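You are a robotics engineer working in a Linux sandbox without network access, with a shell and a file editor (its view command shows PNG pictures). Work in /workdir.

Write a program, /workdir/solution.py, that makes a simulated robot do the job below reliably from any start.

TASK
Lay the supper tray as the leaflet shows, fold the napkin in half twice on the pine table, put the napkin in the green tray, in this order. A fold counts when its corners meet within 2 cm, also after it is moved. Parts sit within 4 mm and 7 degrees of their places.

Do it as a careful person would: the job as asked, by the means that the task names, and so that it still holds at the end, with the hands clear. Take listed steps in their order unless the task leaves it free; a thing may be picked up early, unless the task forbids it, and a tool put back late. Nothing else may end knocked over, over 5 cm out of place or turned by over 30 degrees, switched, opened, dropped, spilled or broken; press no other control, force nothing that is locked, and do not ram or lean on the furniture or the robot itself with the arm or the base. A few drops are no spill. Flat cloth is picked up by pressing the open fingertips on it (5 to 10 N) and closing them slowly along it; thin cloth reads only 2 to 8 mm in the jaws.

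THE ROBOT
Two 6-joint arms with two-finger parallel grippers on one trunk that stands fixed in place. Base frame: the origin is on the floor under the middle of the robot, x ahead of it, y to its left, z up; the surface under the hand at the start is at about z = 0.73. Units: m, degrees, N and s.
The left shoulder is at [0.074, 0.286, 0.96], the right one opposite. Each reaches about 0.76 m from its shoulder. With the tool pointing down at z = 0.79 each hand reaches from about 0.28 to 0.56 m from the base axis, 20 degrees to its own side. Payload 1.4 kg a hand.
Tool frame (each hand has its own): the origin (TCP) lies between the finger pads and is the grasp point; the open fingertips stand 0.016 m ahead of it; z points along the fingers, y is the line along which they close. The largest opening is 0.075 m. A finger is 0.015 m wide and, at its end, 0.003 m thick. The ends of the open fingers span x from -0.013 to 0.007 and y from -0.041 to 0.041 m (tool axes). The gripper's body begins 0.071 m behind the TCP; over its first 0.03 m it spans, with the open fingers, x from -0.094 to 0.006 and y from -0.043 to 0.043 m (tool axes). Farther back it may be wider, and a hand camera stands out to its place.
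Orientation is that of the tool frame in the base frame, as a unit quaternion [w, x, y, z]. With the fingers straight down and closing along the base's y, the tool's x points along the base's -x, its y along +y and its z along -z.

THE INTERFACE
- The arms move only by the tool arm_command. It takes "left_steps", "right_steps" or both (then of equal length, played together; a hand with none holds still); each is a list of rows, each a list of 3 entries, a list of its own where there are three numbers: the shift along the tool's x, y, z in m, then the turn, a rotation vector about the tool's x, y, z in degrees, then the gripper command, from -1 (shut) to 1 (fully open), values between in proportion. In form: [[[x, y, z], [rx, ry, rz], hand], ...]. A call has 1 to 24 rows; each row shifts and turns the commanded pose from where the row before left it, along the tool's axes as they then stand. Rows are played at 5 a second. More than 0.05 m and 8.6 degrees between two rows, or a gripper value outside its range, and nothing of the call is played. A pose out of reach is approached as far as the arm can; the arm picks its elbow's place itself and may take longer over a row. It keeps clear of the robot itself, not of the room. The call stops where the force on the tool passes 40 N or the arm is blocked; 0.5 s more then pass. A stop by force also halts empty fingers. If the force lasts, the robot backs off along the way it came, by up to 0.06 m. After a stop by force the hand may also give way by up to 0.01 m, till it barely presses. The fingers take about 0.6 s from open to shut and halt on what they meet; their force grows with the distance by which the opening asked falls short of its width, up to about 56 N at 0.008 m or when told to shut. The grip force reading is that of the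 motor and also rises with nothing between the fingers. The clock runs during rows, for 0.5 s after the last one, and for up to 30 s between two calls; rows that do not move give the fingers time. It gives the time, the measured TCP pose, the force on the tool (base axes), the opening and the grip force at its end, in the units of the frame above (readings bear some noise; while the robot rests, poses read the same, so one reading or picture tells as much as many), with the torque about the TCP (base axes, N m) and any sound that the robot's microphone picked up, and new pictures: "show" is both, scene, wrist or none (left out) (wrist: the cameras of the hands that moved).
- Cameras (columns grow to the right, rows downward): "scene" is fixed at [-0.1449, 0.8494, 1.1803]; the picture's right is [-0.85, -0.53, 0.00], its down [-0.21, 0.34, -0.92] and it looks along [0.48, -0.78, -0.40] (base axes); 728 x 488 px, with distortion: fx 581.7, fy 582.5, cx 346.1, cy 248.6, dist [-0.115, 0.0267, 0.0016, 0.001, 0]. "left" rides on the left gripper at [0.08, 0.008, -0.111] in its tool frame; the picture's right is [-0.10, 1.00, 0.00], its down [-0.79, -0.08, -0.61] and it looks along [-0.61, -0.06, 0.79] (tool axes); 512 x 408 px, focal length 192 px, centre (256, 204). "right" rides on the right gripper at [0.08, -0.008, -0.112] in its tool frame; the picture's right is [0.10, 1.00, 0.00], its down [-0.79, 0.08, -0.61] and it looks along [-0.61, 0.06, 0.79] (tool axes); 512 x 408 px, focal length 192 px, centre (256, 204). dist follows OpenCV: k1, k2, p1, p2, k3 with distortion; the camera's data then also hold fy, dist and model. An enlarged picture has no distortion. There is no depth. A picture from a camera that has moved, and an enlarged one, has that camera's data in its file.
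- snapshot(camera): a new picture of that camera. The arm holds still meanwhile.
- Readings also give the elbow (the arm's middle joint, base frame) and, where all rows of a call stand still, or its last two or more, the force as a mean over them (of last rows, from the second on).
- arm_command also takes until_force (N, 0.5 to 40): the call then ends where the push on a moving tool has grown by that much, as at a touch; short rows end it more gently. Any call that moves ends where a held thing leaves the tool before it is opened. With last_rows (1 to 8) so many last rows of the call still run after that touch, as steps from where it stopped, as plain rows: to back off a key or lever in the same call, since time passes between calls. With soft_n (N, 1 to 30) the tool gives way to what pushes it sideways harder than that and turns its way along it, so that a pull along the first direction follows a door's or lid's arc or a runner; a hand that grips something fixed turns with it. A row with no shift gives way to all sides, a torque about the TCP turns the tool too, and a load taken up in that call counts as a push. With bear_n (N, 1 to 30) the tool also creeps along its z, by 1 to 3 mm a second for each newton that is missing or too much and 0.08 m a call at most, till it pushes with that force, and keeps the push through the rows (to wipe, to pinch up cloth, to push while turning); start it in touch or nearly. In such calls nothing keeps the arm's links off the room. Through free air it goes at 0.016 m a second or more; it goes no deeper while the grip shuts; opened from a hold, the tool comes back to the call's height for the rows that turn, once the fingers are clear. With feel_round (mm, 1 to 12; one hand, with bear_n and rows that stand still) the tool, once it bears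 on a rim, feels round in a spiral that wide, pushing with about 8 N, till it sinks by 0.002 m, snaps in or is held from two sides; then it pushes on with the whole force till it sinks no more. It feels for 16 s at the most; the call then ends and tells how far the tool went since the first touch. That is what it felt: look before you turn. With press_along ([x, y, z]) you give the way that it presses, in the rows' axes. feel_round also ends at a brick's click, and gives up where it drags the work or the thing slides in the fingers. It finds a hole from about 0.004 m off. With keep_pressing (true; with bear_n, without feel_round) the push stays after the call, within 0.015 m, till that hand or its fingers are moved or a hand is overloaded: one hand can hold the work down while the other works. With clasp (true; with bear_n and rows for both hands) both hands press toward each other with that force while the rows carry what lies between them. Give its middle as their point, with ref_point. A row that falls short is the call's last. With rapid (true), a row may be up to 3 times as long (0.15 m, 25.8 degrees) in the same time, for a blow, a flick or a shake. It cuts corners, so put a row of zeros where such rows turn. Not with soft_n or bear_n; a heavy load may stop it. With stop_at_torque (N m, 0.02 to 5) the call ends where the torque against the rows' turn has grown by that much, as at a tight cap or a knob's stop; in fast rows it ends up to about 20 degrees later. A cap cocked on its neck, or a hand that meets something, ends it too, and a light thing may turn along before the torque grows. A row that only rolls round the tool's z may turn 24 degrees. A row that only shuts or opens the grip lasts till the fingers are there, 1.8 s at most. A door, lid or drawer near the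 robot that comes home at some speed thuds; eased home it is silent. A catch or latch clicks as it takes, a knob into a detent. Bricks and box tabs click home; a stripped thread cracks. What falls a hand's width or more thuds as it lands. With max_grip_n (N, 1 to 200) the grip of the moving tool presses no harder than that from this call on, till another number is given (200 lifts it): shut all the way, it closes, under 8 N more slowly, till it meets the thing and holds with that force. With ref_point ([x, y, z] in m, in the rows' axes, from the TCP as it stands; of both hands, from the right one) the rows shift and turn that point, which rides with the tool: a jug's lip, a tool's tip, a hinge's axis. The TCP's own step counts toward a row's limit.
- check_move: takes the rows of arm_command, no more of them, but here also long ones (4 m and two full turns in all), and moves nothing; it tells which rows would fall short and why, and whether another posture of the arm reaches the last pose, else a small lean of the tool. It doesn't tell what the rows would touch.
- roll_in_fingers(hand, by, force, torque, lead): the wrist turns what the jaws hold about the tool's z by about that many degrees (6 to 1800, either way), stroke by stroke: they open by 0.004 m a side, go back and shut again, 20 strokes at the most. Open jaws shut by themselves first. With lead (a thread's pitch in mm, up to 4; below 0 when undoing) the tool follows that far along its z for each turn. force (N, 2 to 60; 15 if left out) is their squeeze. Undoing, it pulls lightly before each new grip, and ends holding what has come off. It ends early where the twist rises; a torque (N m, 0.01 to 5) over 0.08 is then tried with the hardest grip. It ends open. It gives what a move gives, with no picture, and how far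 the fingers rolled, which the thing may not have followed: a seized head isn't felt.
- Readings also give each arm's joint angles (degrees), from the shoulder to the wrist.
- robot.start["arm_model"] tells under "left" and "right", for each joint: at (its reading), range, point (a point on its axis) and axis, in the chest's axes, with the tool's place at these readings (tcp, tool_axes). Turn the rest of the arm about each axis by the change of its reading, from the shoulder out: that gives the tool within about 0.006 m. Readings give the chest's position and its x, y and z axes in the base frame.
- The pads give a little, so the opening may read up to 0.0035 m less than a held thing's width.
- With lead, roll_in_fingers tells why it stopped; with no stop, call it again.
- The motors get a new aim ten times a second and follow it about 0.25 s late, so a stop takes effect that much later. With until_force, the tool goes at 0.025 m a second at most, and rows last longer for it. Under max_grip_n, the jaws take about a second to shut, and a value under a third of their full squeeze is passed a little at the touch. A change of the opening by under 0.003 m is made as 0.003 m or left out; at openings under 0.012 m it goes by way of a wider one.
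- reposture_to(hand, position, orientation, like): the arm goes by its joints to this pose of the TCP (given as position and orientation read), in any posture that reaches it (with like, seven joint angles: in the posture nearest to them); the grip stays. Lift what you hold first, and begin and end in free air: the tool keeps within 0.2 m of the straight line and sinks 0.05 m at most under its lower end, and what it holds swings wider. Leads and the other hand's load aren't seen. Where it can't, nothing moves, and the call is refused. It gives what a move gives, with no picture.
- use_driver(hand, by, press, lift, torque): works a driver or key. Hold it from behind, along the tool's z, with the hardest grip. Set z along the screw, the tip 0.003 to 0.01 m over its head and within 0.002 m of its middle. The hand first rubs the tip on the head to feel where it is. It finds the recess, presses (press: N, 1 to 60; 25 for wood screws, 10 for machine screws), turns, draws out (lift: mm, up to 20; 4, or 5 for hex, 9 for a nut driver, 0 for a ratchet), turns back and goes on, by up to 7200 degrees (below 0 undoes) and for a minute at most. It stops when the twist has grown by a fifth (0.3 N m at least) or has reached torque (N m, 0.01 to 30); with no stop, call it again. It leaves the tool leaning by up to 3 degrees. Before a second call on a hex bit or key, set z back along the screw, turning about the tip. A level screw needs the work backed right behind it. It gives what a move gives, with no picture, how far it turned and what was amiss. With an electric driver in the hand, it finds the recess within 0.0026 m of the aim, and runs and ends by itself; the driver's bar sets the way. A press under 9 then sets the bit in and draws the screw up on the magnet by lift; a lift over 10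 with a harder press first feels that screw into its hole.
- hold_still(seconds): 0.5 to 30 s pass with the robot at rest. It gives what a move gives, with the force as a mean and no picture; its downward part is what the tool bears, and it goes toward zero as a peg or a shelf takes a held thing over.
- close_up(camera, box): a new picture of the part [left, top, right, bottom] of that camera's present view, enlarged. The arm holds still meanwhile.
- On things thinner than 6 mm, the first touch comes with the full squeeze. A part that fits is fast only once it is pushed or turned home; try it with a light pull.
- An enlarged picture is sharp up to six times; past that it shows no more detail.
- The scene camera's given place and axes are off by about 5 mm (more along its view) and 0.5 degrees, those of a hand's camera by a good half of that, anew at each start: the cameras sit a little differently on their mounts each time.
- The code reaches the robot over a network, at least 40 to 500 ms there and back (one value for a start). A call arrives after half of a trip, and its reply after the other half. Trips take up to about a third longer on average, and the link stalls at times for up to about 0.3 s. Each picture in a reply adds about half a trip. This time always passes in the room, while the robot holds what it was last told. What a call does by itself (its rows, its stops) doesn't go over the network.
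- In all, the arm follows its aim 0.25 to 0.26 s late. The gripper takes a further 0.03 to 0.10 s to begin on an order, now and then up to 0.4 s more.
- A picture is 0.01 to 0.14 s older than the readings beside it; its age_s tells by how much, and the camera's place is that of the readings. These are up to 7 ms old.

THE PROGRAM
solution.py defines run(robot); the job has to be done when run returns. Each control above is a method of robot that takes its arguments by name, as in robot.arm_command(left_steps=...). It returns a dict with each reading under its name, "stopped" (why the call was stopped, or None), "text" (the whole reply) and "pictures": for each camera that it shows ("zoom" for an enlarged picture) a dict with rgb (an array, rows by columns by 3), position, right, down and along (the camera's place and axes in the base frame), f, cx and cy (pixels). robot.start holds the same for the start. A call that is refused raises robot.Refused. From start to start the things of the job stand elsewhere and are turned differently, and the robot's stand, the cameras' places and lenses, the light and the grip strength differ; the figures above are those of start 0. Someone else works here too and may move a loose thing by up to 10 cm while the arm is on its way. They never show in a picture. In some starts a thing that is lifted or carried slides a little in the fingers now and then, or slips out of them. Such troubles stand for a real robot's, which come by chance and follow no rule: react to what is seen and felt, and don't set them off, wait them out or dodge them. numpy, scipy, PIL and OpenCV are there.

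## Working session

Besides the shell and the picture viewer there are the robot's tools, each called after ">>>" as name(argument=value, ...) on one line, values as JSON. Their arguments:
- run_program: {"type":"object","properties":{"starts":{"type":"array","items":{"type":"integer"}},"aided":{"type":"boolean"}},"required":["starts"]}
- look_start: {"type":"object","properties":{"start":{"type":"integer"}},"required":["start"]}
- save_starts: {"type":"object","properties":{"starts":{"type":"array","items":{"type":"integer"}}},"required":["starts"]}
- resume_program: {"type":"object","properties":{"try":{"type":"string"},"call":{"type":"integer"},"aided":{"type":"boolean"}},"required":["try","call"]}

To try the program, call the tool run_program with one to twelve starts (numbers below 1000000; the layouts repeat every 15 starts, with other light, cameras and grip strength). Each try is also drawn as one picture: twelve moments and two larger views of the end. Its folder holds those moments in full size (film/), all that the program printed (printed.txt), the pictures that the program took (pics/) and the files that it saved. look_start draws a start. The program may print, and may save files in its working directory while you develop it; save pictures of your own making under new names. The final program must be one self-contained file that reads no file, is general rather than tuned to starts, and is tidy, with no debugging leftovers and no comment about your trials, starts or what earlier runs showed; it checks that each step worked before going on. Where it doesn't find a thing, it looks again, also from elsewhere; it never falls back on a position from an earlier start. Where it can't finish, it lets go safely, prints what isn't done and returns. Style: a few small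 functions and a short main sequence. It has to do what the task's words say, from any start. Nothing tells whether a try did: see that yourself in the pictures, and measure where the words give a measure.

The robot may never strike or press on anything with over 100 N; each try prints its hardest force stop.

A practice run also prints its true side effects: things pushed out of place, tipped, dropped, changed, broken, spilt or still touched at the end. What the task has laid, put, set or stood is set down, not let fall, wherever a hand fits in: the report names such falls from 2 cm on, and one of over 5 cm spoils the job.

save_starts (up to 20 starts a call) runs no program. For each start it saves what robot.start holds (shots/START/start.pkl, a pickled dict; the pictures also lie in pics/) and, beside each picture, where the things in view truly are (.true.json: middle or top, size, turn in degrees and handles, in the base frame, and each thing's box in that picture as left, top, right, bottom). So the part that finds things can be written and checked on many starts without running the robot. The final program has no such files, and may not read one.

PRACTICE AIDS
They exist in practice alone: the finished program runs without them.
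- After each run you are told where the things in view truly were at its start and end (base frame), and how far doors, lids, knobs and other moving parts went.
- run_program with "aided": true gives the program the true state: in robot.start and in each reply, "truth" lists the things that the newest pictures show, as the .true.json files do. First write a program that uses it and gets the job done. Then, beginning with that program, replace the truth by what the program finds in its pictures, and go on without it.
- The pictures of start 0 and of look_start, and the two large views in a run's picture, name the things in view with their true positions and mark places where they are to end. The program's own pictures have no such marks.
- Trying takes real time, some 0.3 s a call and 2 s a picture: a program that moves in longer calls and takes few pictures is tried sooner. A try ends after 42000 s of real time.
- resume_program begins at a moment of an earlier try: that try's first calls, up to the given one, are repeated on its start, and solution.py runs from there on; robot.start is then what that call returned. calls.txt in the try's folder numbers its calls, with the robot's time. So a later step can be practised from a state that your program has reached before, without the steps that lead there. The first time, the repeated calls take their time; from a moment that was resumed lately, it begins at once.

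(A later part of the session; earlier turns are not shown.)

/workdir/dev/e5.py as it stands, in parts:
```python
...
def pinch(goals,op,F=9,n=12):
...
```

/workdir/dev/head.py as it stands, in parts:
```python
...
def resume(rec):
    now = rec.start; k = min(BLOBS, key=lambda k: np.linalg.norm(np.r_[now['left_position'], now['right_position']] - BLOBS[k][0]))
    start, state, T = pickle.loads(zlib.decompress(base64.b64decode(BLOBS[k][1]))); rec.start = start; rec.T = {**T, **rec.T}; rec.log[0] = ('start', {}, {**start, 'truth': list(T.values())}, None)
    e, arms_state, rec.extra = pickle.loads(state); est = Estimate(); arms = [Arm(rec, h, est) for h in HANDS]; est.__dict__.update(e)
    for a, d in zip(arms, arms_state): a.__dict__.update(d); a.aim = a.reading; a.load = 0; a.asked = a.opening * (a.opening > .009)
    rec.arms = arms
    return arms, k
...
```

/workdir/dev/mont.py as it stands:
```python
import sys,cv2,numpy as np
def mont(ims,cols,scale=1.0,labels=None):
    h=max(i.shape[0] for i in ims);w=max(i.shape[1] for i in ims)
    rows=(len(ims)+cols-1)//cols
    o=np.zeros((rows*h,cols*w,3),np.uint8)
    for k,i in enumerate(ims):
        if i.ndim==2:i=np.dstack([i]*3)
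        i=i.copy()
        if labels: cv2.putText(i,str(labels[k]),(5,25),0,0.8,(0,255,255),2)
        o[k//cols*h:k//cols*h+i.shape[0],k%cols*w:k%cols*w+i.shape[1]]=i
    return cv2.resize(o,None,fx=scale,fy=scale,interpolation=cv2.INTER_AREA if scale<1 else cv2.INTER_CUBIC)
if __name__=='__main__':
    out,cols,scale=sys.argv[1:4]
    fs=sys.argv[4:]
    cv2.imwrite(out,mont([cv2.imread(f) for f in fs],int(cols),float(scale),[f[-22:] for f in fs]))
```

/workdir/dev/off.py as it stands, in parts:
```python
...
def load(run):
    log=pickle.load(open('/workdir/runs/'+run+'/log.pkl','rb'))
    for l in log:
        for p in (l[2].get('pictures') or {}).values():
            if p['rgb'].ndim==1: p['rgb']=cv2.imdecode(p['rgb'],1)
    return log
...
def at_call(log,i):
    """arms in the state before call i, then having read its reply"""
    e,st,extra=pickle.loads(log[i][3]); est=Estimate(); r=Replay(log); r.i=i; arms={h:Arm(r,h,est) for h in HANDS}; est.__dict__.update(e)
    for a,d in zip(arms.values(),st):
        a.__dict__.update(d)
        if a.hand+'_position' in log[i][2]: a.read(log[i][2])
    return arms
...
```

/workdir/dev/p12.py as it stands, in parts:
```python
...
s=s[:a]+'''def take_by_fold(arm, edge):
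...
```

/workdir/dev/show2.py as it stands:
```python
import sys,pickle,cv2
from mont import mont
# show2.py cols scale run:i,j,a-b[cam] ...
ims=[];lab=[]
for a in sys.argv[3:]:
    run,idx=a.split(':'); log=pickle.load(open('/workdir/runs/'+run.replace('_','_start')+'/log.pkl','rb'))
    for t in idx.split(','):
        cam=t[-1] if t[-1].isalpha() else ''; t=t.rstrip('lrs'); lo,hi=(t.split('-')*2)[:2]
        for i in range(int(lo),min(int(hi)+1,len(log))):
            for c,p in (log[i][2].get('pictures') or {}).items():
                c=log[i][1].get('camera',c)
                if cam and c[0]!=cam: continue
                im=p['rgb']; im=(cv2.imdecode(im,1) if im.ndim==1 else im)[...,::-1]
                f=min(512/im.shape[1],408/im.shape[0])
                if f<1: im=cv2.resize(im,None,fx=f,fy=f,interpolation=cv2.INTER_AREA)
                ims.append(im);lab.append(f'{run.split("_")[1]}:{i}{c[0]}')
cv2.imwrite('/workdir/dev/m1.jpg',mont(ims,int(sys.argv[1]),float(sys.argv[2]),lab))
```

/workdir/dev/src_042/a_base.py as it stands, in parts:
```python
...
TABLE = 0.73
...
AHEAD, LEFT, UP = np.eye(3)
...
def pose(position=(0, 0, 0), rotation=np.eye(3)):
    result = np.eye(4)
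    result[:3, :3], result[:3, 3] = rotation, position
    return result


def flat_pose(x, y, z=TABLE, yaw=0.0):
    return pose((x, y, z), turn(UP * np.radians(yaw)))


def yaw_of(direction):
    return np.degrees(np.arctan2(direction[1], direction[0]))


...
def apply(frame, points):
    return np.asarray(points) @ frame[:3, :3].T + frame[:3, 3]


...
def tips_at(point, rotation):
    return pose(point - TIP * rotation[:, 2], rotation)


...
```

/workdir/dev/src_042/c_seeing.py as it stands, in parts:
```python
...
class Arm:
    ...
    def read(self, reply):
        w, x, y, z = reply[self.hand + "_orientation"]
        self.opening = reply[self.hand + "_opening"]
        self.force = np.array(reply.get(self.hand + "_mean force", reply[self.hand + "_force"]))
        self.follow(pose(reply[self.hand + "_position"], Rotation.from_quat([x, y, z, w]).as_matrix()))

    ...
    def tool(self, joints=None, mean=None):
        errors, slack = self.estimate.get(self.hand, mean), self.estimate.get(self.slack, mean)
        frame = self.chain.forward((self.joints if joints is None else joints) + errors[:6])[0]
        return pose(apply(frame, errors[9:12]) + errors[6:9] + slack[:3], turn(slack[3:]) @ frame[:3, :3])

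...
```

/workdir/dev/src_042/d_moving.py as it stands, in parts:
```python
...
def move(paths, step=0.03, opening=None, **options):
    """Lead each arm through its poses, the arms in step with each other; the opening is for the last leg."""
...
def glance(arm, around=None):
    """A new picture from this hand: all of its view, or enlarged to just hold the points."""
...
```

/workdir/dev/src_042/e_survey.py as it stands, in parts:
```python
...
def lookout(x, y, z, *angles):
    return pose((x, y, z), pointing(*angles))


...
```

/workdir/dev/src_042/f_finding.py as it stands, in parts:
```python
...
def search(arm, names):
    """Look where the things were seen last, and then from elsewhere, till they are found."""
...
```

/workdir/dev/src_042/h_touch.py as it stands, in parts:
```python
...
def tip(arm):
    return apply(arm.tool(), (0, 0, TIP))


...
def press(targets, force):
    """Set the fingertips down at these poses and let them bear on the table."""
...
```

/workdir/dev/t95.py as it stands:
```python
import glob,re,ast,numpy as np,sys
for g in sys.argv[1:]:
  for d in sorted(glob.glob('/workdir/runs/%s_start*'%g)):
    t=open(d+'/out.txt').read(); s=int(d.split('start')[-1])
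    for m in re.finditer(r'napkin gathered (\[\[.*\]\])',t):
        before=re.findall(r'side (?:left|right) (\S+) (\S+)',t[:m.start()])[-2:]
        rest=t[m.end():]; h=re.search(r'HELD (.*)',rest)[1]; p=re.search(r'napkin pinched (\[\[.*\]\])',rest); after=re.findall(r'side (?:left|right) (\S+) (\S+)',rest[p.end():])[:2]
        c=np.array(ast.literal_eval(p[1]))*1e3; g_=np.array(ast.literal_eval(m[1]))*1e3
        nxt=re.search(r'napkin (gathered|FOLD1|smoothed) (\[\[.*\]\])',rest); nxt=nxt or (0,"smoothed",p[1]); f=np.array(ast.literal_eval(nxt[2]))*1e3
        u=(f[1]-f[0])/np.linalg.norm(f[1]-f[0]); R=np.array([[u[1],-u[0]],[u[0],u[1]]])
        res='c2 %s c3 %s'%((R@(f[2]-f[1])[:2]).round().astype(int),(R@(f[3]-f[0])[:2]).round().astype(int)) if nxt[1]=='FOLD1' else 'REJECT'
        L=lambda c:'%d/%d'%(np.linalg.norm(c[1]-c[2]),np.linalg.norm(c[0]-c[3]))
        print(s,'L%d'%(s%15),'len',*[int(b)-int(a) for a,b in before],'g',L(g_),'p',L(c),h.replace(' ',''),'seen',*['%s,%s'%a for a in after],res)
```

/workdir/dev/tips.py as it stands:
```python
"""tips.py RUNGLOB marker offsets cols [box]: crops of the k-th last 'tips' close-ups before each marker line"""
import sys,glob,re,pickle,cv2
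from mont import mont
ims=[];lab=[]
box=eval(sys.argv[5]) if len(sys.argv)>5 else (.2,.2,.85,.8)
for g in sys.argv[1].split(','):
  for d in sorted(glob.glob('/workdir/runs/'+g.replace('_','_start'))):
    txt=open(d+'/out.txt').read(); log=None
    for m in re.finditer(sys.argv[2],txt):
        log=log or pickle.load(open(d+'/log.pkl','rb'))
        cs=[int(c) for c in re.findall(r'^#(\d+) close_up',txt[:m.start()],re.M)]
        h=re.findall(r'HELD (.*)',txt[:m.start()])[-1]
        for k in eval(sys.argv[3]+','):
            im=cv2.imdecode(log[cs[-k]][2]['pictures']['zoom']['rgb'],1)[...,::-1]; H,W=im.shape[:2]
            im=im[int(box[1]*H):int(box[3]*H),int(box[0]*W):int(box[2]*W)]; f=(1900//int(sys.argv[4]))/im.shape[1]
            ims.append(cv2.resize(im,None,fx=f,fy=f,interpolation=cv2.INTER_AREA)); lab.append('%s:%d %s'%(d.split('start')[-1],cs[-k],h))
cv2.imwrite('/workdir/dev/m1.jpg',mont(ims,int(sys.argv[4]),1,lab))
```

View /workdir/dev/m1.jpg

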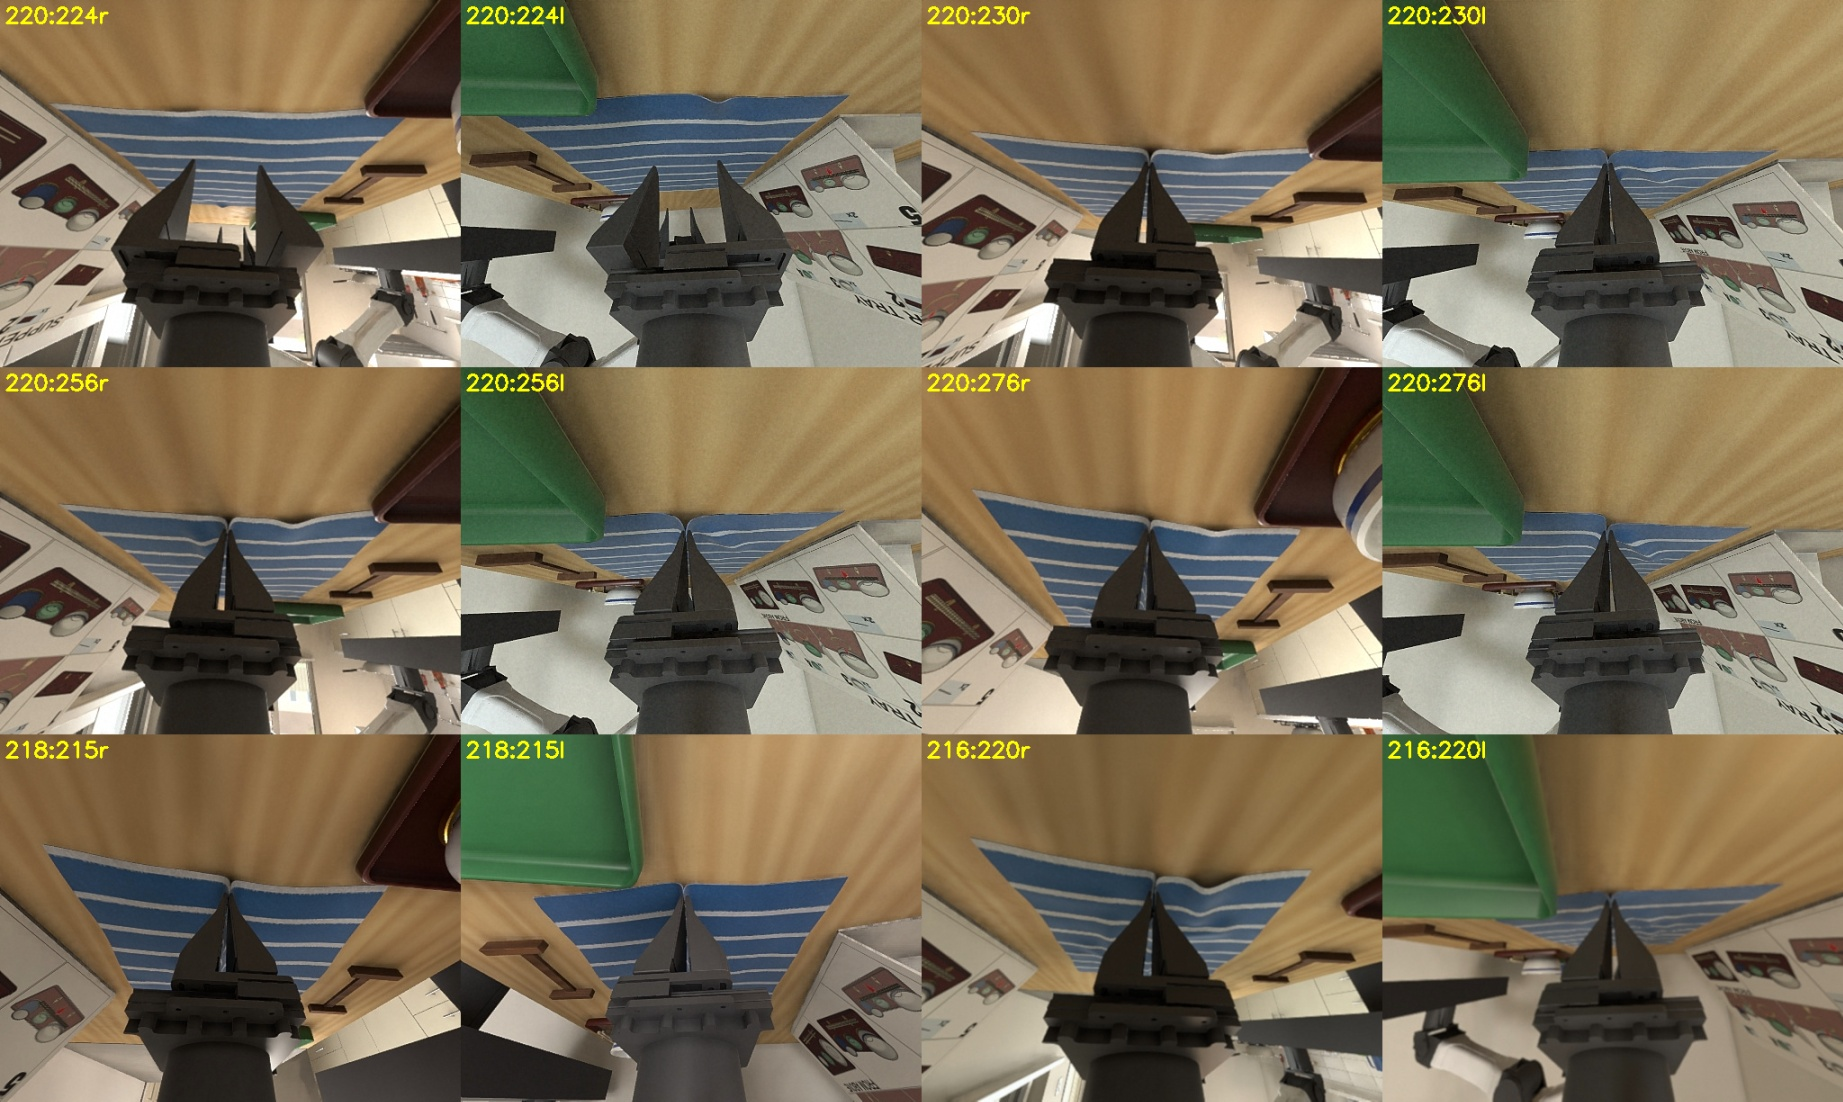

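```bash
cd /workdir/dev
python3 tips.py '042_227,042_216,042_218,042_223,042_211,042_213' 'napkin scooped' 3,2,1 6 '(.22,.22,.8,.72)'
```

```text
(no output)
```

View /workdir/dev/m1.jpg

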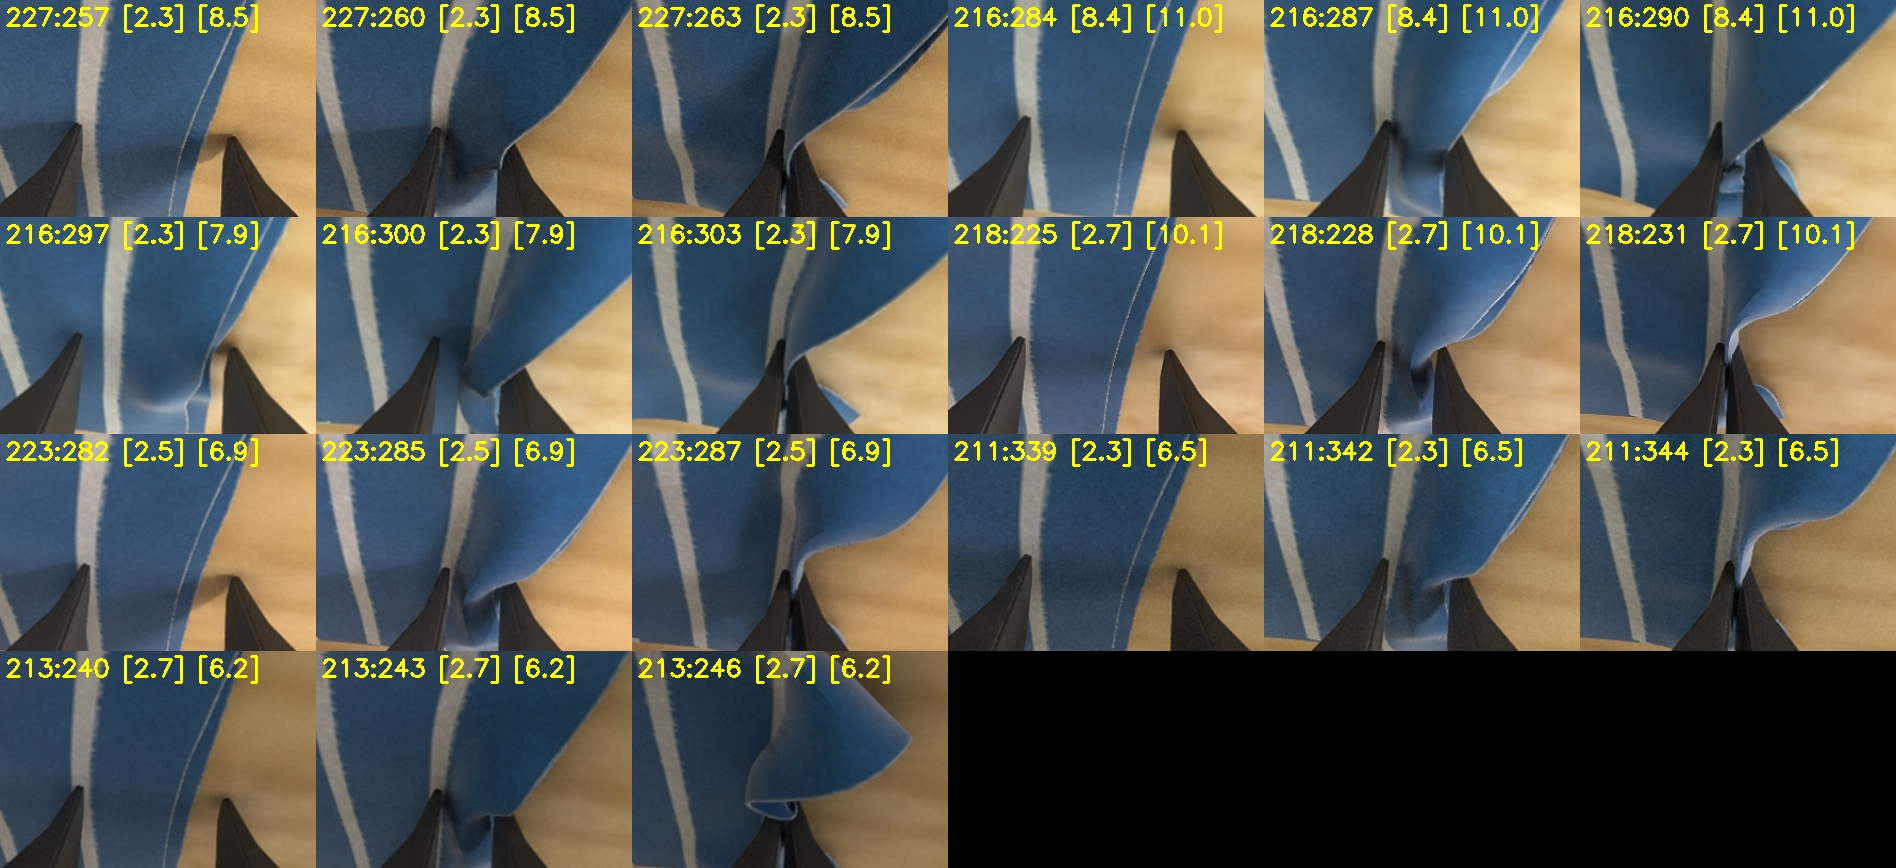

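```bash
cd /workdir; cat dev/build.py; awk '/napkin scooped/{f=1} f' runs/042_start227/out.txt | head -22 | cut -c1-150; grep -n "^#30[3-9]\|^#31[01]" runs/042_start216/out.txt | cut -c1-120
```

```text
"""build.py final | build.py a.py+b.py+.. [RUN:CALL ...] -> solution.py ; RUN:CALL embeds the state after that call (resume(r) restores it)"""
import sys,glob,pickle,zlib,base64,numpy as np
src=''.join(open(f).read() for f in sorted(glob.glob('/workdir/src/*.py')))
a=sys.argv[1:]
if a==['final']: out=''.join(l for l in src.splitlines(True) if not l.rstrip().endswith('# DEV')).rstrip()+'\n'
else:
    out=src+open('/workdir/dev/head.py').read(); B={}
    for x in a[1:]:
        run,call=x.split(':'); log=pickle.load(open('/workdir/runs/%s/log.pkl'%run.replace('_','_start'),'rb')); call=int(call)
        s={k:v for k,v in log[0][2].items() if k not in('truth','text')}
        s['pictures']={c:{**p,'rgb':np.zeros_like(p['rgb'])} for c,p in s['pictures'].items()}
        T={}
        for e in log[:call+1]:
            for t in e[2].get('truth') or []: T[t['name']]=t
        r=[e[2] for e in log[:call+1] if 'left_position' in e[2]][-1]
        B[int(run.split('_')[1])]=(list(r['left_position'])+list(r['right_position']),base64.b64encode(zlib.compress(pickle.dumps((s,log[call+1][3],T)))).decode())
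    out+='\nBLOBS=%r\n'%B
    if a: out+=''.join(open('/workdir/dev/'+f).read() for f in a[0].split('+'))
compile(out,'solution.py','exec'); open('/workdir/solution.py','w').write(out); print(len(out.splitlines()),'lines')
  napkin scooped [[0.612, -0.285, 0.732], [0.558, 0.031, 0.733], [0.559, 0.035, 0.731], [0.603, -0.279, 0.731]] 0.762 0.49
   reaching right 0 1
   reaching right 0 1
   reaching right 0 1
   reaching right 0 1
   reaching right 0 1
#265 t=319.3   r24 [ 0.529 -0.214  0.791] F[1.1, 0.2, 0.1] o=2.3 g=46
#266 t=320.0 {'show': 'wrist'}  r1 [ 0.529 -0.214  0.791] F[1.3, 0.3, 0.1] o=2.3 g=46
   NOTE ends [  7. 176.]
   reaching right 0 1
   reaching right 0 1
#267 t=321.9   r6 [ 0.534 -0.251  0.77 ] F[0.2, 0.5, 1.2] o=2.3 g=46
  napkin down [[0.613, -0.289, 0.731], [0.574, -0.21, 0.751], [0.575, -0.208, 0.744], [0.604, -0.281, 0.731]] 0.78 0.24
   reaching right 0 1
#268 t=322.9   r2 [ 0.533 -0.254  0.762] F[-1.5, -0.7, 0.1] o=16.4 g=0
   reaching right 0 1
   reaching right 0 1
   reaching right 0 1
#269 t=326.7   r15 [ 0.531 -0.266  0.841] F[-3.0, -1.9, -1.4] o=16.4 g=0
#270 close_up {'camera': 'scene', 'box': [306, 222, 361, 259]}
#271 t=329.7 {'show': 'wrist'}  l11 [0.315 0.095 1.03 ] F[0.0, 1.5, 0.0] o=74.9 g=0 r11 [ 0.314 -0.201  1.026] F[0.0, -0.7, -0.7] o=74.9 g=0
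   fit r tray 58 57 57 0.12 arm [-0.1 -0.3  0.6] [-0.1 -0.  -0. ] at [ 0.3316 -0.3333  0.73  ] [-0.   0.   0.2]
722:#303 close_up {'camera': 'right', 'box': [126, 70, 386, 278]}
723:#304 snapshot {'camera': 'right'}
730:#305 t=518.9   r24 [ 0.523 -0.227  0.794] F[0.8, -0.2, -0.4] o=2.3 g=55
731:#306 t=519.9 {'show': 'wrist'}  r1 [ 0.525 -0.226  0.796] F[1.4, 0.3, 0.2] o=2.3 g=55
735:#307 t=521.9   r5 [ 0.53  -0.256  0.775] F[-0.2, 0.0, 0.6] o=2.3 g=55
738:#308 t=522.9   r1 [ 0.53  -0.259  0.77 ] F[-0.3, 0.9, 0.0] o=16.0 g=0
742:#309 t=526.7   r15 [ 0.527 -0.272  0.848] F[-1.5, 0.3, -1.0] o=16.0 g=0
743:#310 close_up {'camera': 'scene', 'box': [258, 174, 383, 257]}
744:#311 t=530.2 {'show': 'wrist'}  l11 [0.319 0.117 1.025] F[-0.2, -0.2, -0.5] o=74.5 g=0 r11 [ 0.314 -0.182  1.031] F[
```

```bash
cd /workdir; cat > dev/e27.py <<'E'

def main(r):
    arms, k = resume(r); left, right = arms; right.asked = 0.0
    axes = right.tool()[:3, :3]; yaw = yaw_of(np.cross(axes[:, 1], UP))
    end = flat_pose(*tip(right)[:2], TABLE, yaw) @ pose((0, -0.0335, 0))
    print('yaw', yaw, 'tip', tip(right))
    def st(y, h, x=0): return tips_at(apply(end, (x, y, h)), axes)
    def report(tag, pics=True):
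        if pics:
            glance(left, apply(end, [(x, y, z) for x in (-0.1, 0.1) for y in (-0.04, 0.17) for z in (0, 0.04)]))
            r.close_up(camera='right', box=[66, 0, 446, 304])
        c = apply(np.linalg.inv(end), r.T['napkin']['own_corners']) * 1e3
        print('RESULT', tag, 'c0', np.round(c[0]), *['c%d %s' % (i, np.round(c[i] - c[0])) for i in (1, 2, 3)], r.T['napkin']['top_z'])
    move({left: [lookout(0.40, -0.06, 0.87, -35, 10)]})
    report('down')
    move({right: [st(0.0315, 0.013)]}, step=0.006, opening=0.016)
    report('open')
    for p in VARIANT:
        move({right: [st(*q) for q in p]}, step=0.012)
        report(p[-1])
VARIANT = [[(0.015, 0.0125)], [(-0.003, 0.012)], [(-0.0225, 0.011)], [(-0.0225, 0.05), (0.02, 0.10)]]
E
python3 dev/build.py e27.py 042_227:267 042_216:307
```

```text
1894 lines
```

>>> resume_program(try="042_start227", call=267, aided=true)

```text
start 227: the program ran to its end; ended at 333 s after 18 calls; force stops 0; side effects: none; picture: runs/047_start227/film.png
truly, at the start (base frame, m): rice bowl middle [0.527, -0.211, 0.757], turned 98.0 degrees; relish dish middle [0.48, -0.416, 0.743], turned 88.0 degrees; tea cup middle [0.563, -0.382, 0.759], turned 96.0 degrees; long chopstick middle [0.27, -0.046, 0.747], turned 100.0 degrees; long chopstick middle [0.308, -0.04, 0.747], turned 100.0 degrees; napkin middle [0.457, 0.002, 0.736], its own corners [[0.628, -0.159, 0.731], [0.611, 0.164, 0.732], [0.297, 0.149, 0.75], [0.314, -0.163, 0.755]], 98% lying open; pine table top [0.598, -0.06, 0.73], turned 90.0 degrees; basket top [0.368, 0.228, 0.735], turned -87.0 degrees; supper tray middle [0.333, -0.335, 0.742], turned -90.0 degrees; chopstick stand middle [0.289, -0.043, 0.736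], turned -80.0 degrees; green tray middle [0.368, 0.228, 0.745], turned -87.0 degrees
truly, at the end (base frame, m): rice bowl middle [0.356, -0.256, 0.762], turned 98.0 degrees; relish dish middle [0.364, -0.351, 0.748], turned 88.0 degrees; tea cup middle [0.361, -0.429, 0.764], turned 96.0 degrees; long chopstick middle [0.271, -0.336, 0.753], turned 89.0 degrees; long chopstick middle [0.283, -0.335, 0.753], turned 90.0 degrees; napkin middle [0.532, -0.259, 0.738], its own corners [[0.613, -0.327, 0.731], [0.572, -0.257, 0.735], [0.585, -0.253, 0.735], [0.604, -0.32, 0.731]], 24% lying open; pine table top [0.598, -0.06, 0.73], turned 90.0 degrees; basket top [0.368, 0.229, 0.735], turned -87.0 degrees; chopstick stand middle [0.289, -0.043, 0.736], turned -80.0 degrees; supper tray middle [0.333, -0.335, 0.742], turned -90.0 degrees; supper tray leaflet middle [0.777, -0.142, 0.863], turned -74.0 degrees; green tray middle [0.368, 0.229, 0.745], turned -87.0 degrees
```

```bash
cd /workdir; grep "RESULT\|yaw\|Error" runs/047_start227/out.txt; cd dev; python3 show2.py 4 0.92 047_227:1-18
```

```text
yaw 4.244378058475871 tip [ 0.5359 -0.2502  0.7541]
RESULT down c0 [ 74. -11.   1.] c1 [-33.  82.  20.] c2 [-32.  83.  13.] c3 [-8.  9.  0.] 0.78
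RESULT open c0 [ 74. -11.   1.] c1 [-27.  78.   3.] c2 [-19.  82.   4.] c3 [-8.  9.  0.] 0.781
RESULT (0.015, 0.0125) c0 [ 73. -14.   2.] c1 [-29.  70.   6.] c2 [-24.  74.   7.] c3 [-8.  9. -1.] 0.777
RESULT (-0.003, 0.012) c0 [ 73. -30.   1.] c1 [-30.  67.   8.] c2 [-24.  71.   8.] c3 [-8.  8.  0.] 0.777
RESULT (-0.0225, 0.011) c0 [ 71. -49.   1.] c1 [-29.  67.   7.] c2 [-25.  71.   6.] c3 [-8.  8.  0.] 0.776
RESULT (0.02, 0.1) c0 [ 71. -49.   1.] c1 [-36.  73.   4.] c2 [-22.  76.   4.] c3 [-8.  8.  0.] 0.779
```

View /workdir/dev/m1.jpg

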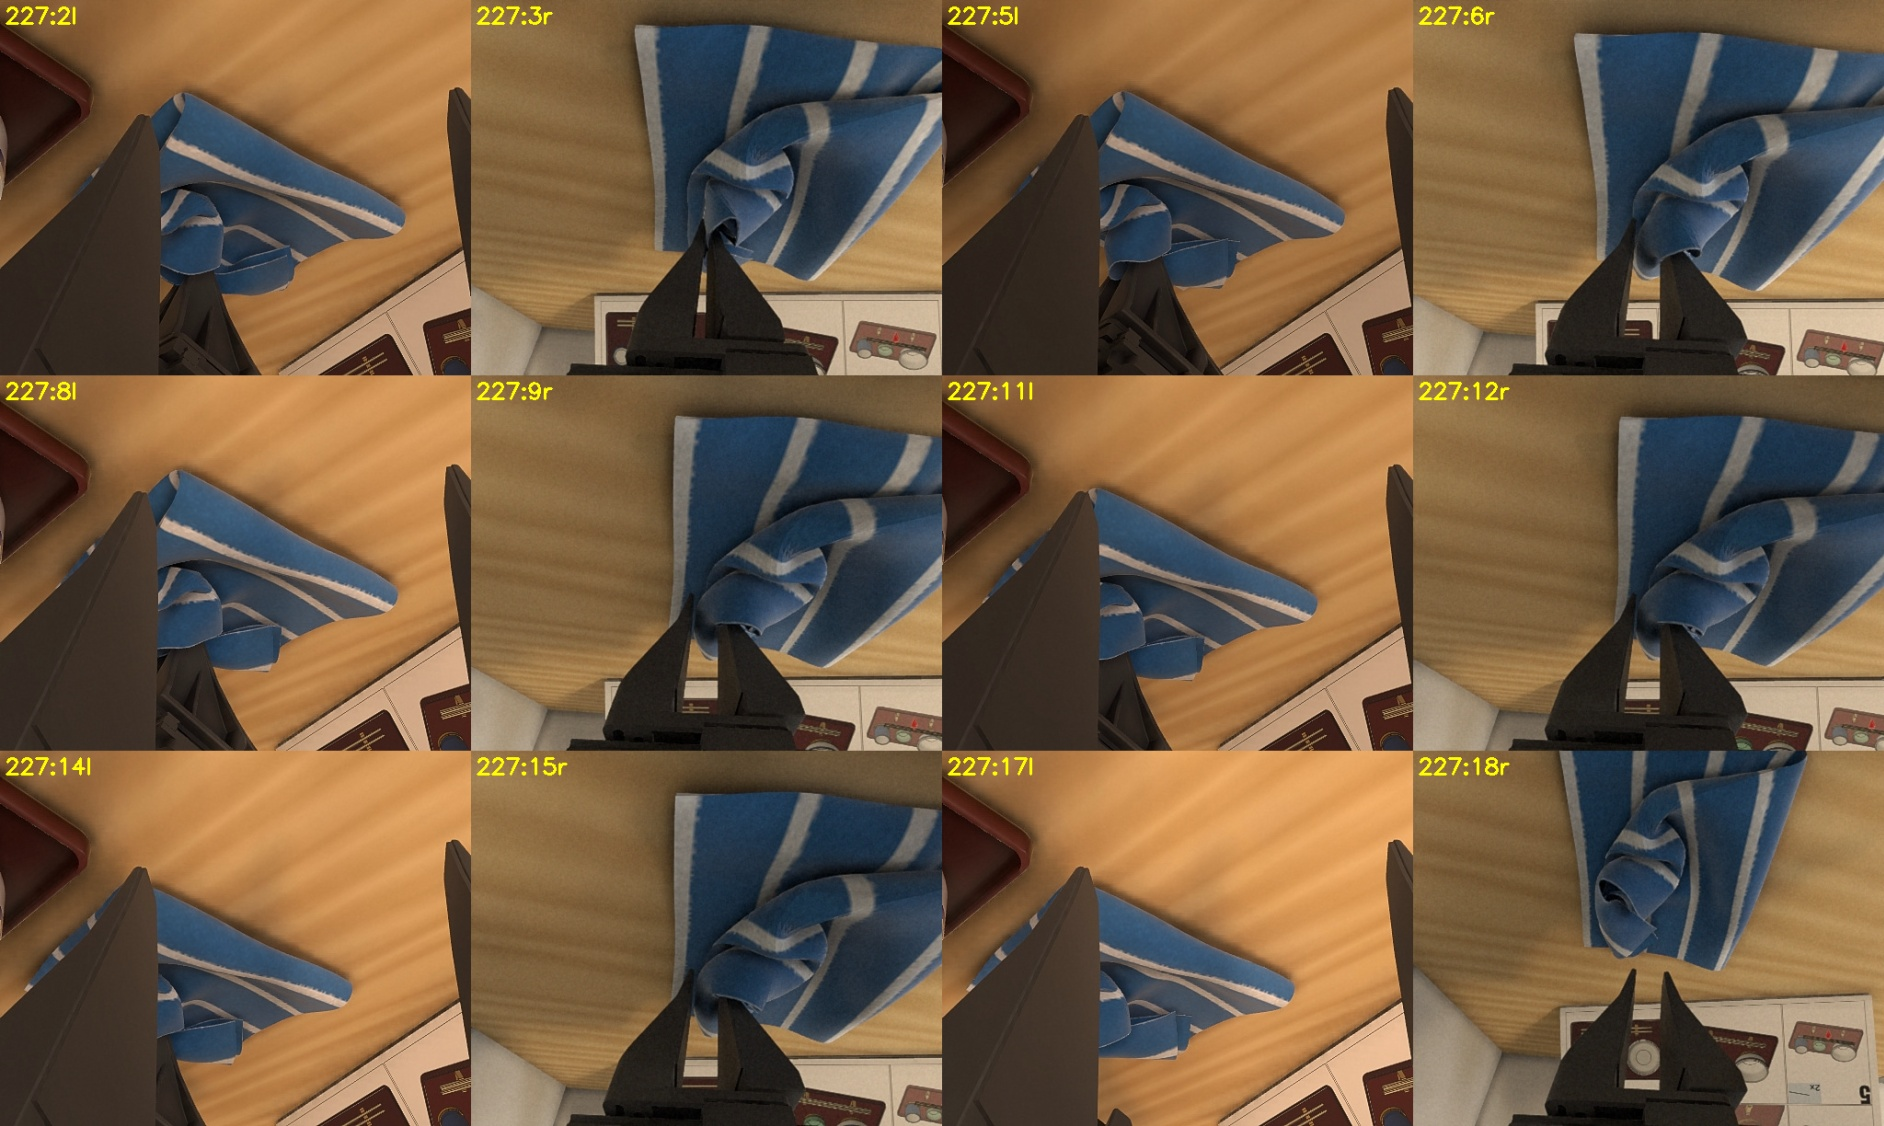

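```bash
cd /workdir/dev; cat > t97.py <<'E'
import glob,re,pickle,cv2,ast,numpy as np,sys
from mont import mont
rows=[]
for g in sys.argv[1:]:
  for d in sorted(glob.glob('/workdir/runs/%s_start*'%g)):
    txt=open(d+'/out.txt').read()
    m2=re.search(r'napkin FOLD2 (\[\[.*\]\])',txt)
    if not m2: continue
    m=re.search('napkin down',txt); log=pickle.load(open(d+'/log.pkl','rb'))
    c=int(re.findall(r"^#(\d+) t=\S+ \{'show'",txt[:m.start()],re.M)[-1]); h=re.findall(r'HELD (.*)',txt[:m.start()])[-1]
    k=np.array(ast.literal_eval(m2[1]))*1e3
    im=cv2.imdecode(log[c][2]['pictures']['right']['rgb'],1)[...,::-1][20:230,170:410]
    rows.append((k[1,1]-k[0,1],k[2,1]-k[1,1],k[2,2]-k[0,2],d[-3:],h,im))
rows.sort(key=lambda r:r[0])
cv2.imwrite('m1.jpg',mont([r[-1] for r in rows],8,1,['%s %d %d %s'%(r[3],r[0],r[1],r[4].split()[0]) for r in rows]))
E
python3 t97.py 036 038 042
```

```text
(no output)
```

View /workdir/dev/m1.jpg

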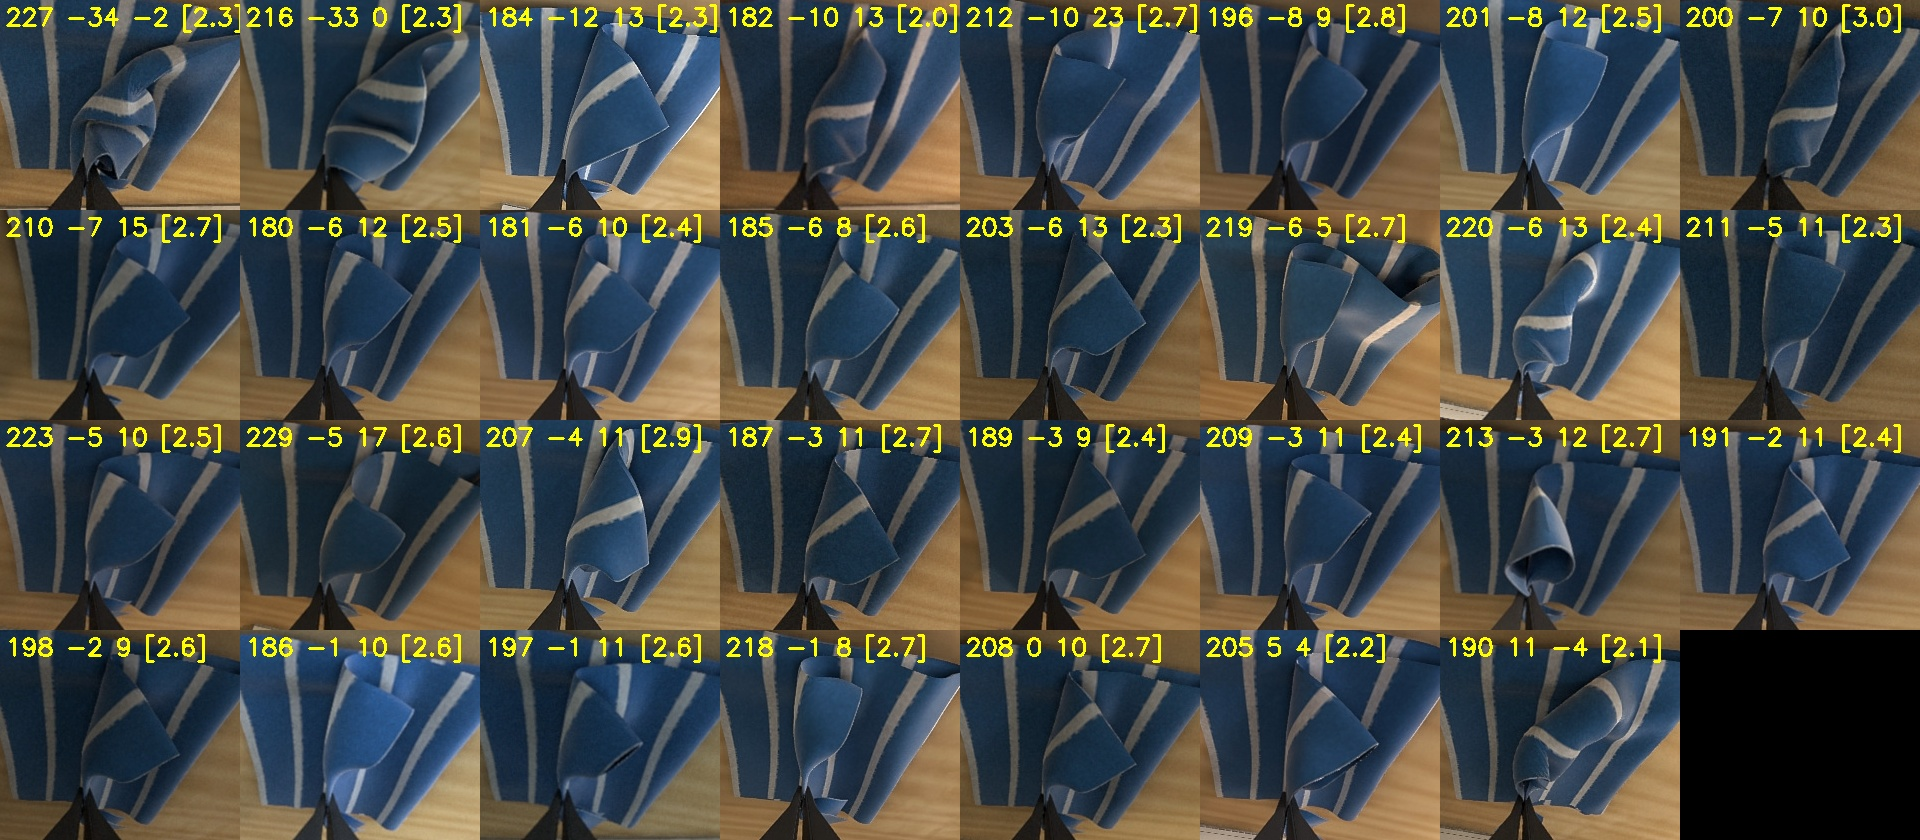

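```bash
cd /workdir/dev; cat > t98.py <<'E'
from off import *
import re,ast
rows=[]
for g in sys.argv[1:]:
  for d in sorted(glob.glob('/workdir/runs/%s_start*'%g)):
    txt=open(d+'/out.txt').read()
    m2=re.search(r'napkin FOLD2 (\[\[.*\]\])',txt)
    if not m2: continue
    log=pickle.load(open(d+'/log.pkl','rb')); m=list(re.finditer(r'napkin scooped (\[\[.*\]\]) (\S+)',txt[:m2.start()]))[-1]
    f=np.array(ast.literal_eval(re.findall(r'napkin FOLD1 (\[\[.*\]\])',txt[:m.start()])[-1])); s=np.array(ast.literal_eval(m[1]))
    calls=[int(c) for c in re.findall(r'^#(\d+) t=',txt[:m.start()],re.M)]
    press=int(re.findall(r'^#(\d+) t=.*\n   drift press',txt[:m.start()],re.M)[-1])
    F=flat_pose(*f[1,:2],TABLE,yaw_of(f[1]-f[0])-90); I=np.linalg.inv(F)
    a=at_call(log,press)['right']; p=apply(I,tip(a))*1e3; b=at_call(log,calls[-1])['right']; q=apply(I,tip(b))*1e3
    R=I[:3,:3]@b.tool()[:3,:3]; tilt=np.degrees(np.arcsin(R[0,2])); yw=yaw_of(R[:,1])-90
    dn=np.array(ast.literal_eval(re.search(r'napkin down (\[\[.*\]\])',txt)[1])); top=re.search(r'napkin down \[\[.*\]\] (\S+)',txt)[1]
    rows.append((int(d[-3:]),'L%d'%(int(d[-3:])%15),'COIL' if int(d[-3:]) in(227,216,182,200,220,190) else '    ','press',p.round(),'shut',q.round(),'tilt %d yaw %d'%(tilt,yw),'c1',(apply(I,s[1])*1e3).round(),'top',m[2],top,re.findall(r'HELD (\S+)',txt[:m.start()])[-1],'F1top',re.findall(r'napkin FOLD1 \[\[.*\]\] (\S+)',txt)[-1]))
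for r in sorted(rows,key=lambda r:r[2]): print(*r)
E
python3 t98.py 036 038 042
```

```text
180 L0      press [-73. -11.   4.] shut [-73. -20.   9.] tilt 19 yaw 0 c1 [-22.  11.   2.] top 0.755 0.771 [2.5] F1top 0.745
181 L1      press [-73. -13.   7.] shut [-76. -23.   8.] tilt 19 yaw 0 c1 [-18.  10.   1.] top 0.753 0.767 [2.4] F1top 0.744
184 L4      press [-75.  -4.   3.] shut [-76. -14.   6.] tilt 20 yaw 0 c1 [-29.  17.   2.] top 0.759 0.781 [2.3] F1top 0.745
185 L5      press [-72. -12.   5.] shut [-72. -20.   6.] tilt 23 yaw -1 c1 [-15.  10.   1.] top 0.751 0.769 [2.6] F1top 0.744
186 L6      press [-71.  -3.   5.] shut [-70. -12.  10.] tilt 19 yaw 0 c1 [-13.  10.   2.] top 0.753 0.766 [2.6] F1top 0.745
187 L7      press [-78. -16.   5.] shut [-79. -23.   7.] tilt 23 yaw 0 c1 [-13.   7.   1.] top 0.752 0.78 [2.7] F1top 0.744
189 L9      press [-75.   1.   4.] shut [-73.  -7.  10.] tilt 22 yaw 0 c1 [-14.  22.   1.] top 0.753 0.768 [2.4] F1top 0.743
191 L11      press [-72.  -5.   5.] shut [-75. -15.   7.] tilt 19 yaw -1 c1 [-17.  11.   1.] top 0.753 0.773 [2.4] F1top 0.744
196 L1      press [-73. -16.   5.] shut [-73. -27.   7.] tilt 20 yaw 0 c1 [-15.   6.   1.] top 0.752 0.768 [2.8] F1top 0.744
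197 L2      press [-80. -12.   6.] shut [-81. -19.   8.] tilt 19 yaw 0 c1 [-13.   8.   1.] top 0.755 0.774 [2.6] F1top 0.748
198 L3      press [-75. -13.   5.] shut [-77. -20.   5.] tilt 19 yaw 0 c1 [-16.  11.   1.] top 0.75 0.773 [2.6] F1top 0.744
201 L6      press [-67.  -4.   5.] shut [-68. -16.   8.] tilt 19 yaw 0 c1 [-16.   7.   2.] top 0.751 0.767 [2.5] F1top 0.745
203 L8      press [-73. -18.   6.] shut [-73. -26.  10.] tilt 19 yaw -1 c1 [-17.  10.   1.] top 0.756 0.772 [2.3] F1top 0.744
205 L10      press [-70.  -4.   3.] shut [-74. -13.   7.] tilt 21 yaw 0 c1 [-17.  14.  18.] top 0.759 0.775 [2.2] F1top 0.748
207 L12      press [-75. -12.   3.] shut [-73. -24.  10.] tilt 19 yaw -1 c1 [-14.   7.   1.] top 0.755 0.769 [2.9] F1top 0.744
208 L13      press [-76. -15.   5.] shut [-77. -24.   6.] tilt 19 yaw 0 c1 [-16.  12.   1.] top 0.752 0.785 [2.7] F1top 0.744
209 L14      press [-78. -11.   3.] shut [-80. -19.   9.] tilt 19 yaw 0 c1 [-23.  13.   2.] top 0.755 0.768 [2.4] F1top 0.744
210 L0      press [-73.  -8.   3.] shut [-69. -17.  18.] tilt 20 yaw 0 c1 [-26.  20.  14.] top 0.766 0.773 [2.7] F1top 0.744
211 L1      press [-78. -13.   6.] shut [-77. -23.   7.] tilt 19 yaw 0 c1 [-17.  10.   1.] top 0.752 0.769 [2.3] F1top 0.745
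212 L2      press [-75. -14.   6.] shut [-76. -21.   8.] tilt 19 yaw 0 c1 [-16.   9.   1.] top 0.753 0.77 [2.7] F1top 0.744
213 L3      press [-76. -10.   6.] shut [-79. -20.   6.] tilt 19 yaw 0 c1 [-26.  12.   2.] top 0.766 0.781 [2.7] F1top 0.744
218 L8      press [-77. -14.   6.] shut [-79. -24.  10.] tilt 19 yaw 0 c1 [-19.  11.   1.] top 0.751 0.765 [2.7] F1top 0.744
219 L9      press [-76.  -7.   4.] shut [-76. -16.   6.] tilt 20 yaw 0 c1 [-16.  11.   2.] top 0.751 0.769 [2.7] F1top 0.745
223 L13      press [-75. -14.   6.] shut [-77. -25.   7.] tilt 19 yaw 0 c1 [-18.  11.   1.] top 0.753 0.768 [2.5] F1top 0.744
229 L4      press [-77.  -6.   5.] shut [-77. -16.   8.] tilt 19 yaw 0 c1 [-13.  13.   1.] top 0.752 0.773 [2.6] F1top 0.746
182 L2 COIL press [-78. -11.   4.] shut [-77. -22.  11.] tilt 20 yaw 0 c1 [-32.   8.   2.] top 0.768 0.781 [2.0] F1top 0.747
190 L10 COIL press [-73.   2.   6.] shut [-72.  -7.   8.] tilt 20 yaw 0 c1 [-1.  3. 16.] top 0.752 0.772 [2.1] F1top 0.746
200 L5 COIL press [-70. -10.   4.] shut [-71. -17.   8.] tilt 25 yaw -1 c1 [-20.  13.   3.] top 0.758 0.777 [3.0] F1top 0.746
216 L6 COIL press [-67.   0.   3.] shut [-67. -11.   8.] tilt 19 yaw 0 c1 [-19.  10.  25.] top 0.76 0.78 [2.3] F1top 0.745
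220 L10 COIL press [-66.  -3.   4.] shut [-67. -10.   9.] tilt 19 yaw 0 c1 [-16.  13.   1.] top 0.759 0.775 [2.4] F1top 0.754
227 L2 COIL press [-79.  -8.   6.] shut [-78. -19.   8.] tilt 20 yaw 0 c1 [-25.   8.   3.] top 0.762 0.78 [2.3] F1top 0.744
```

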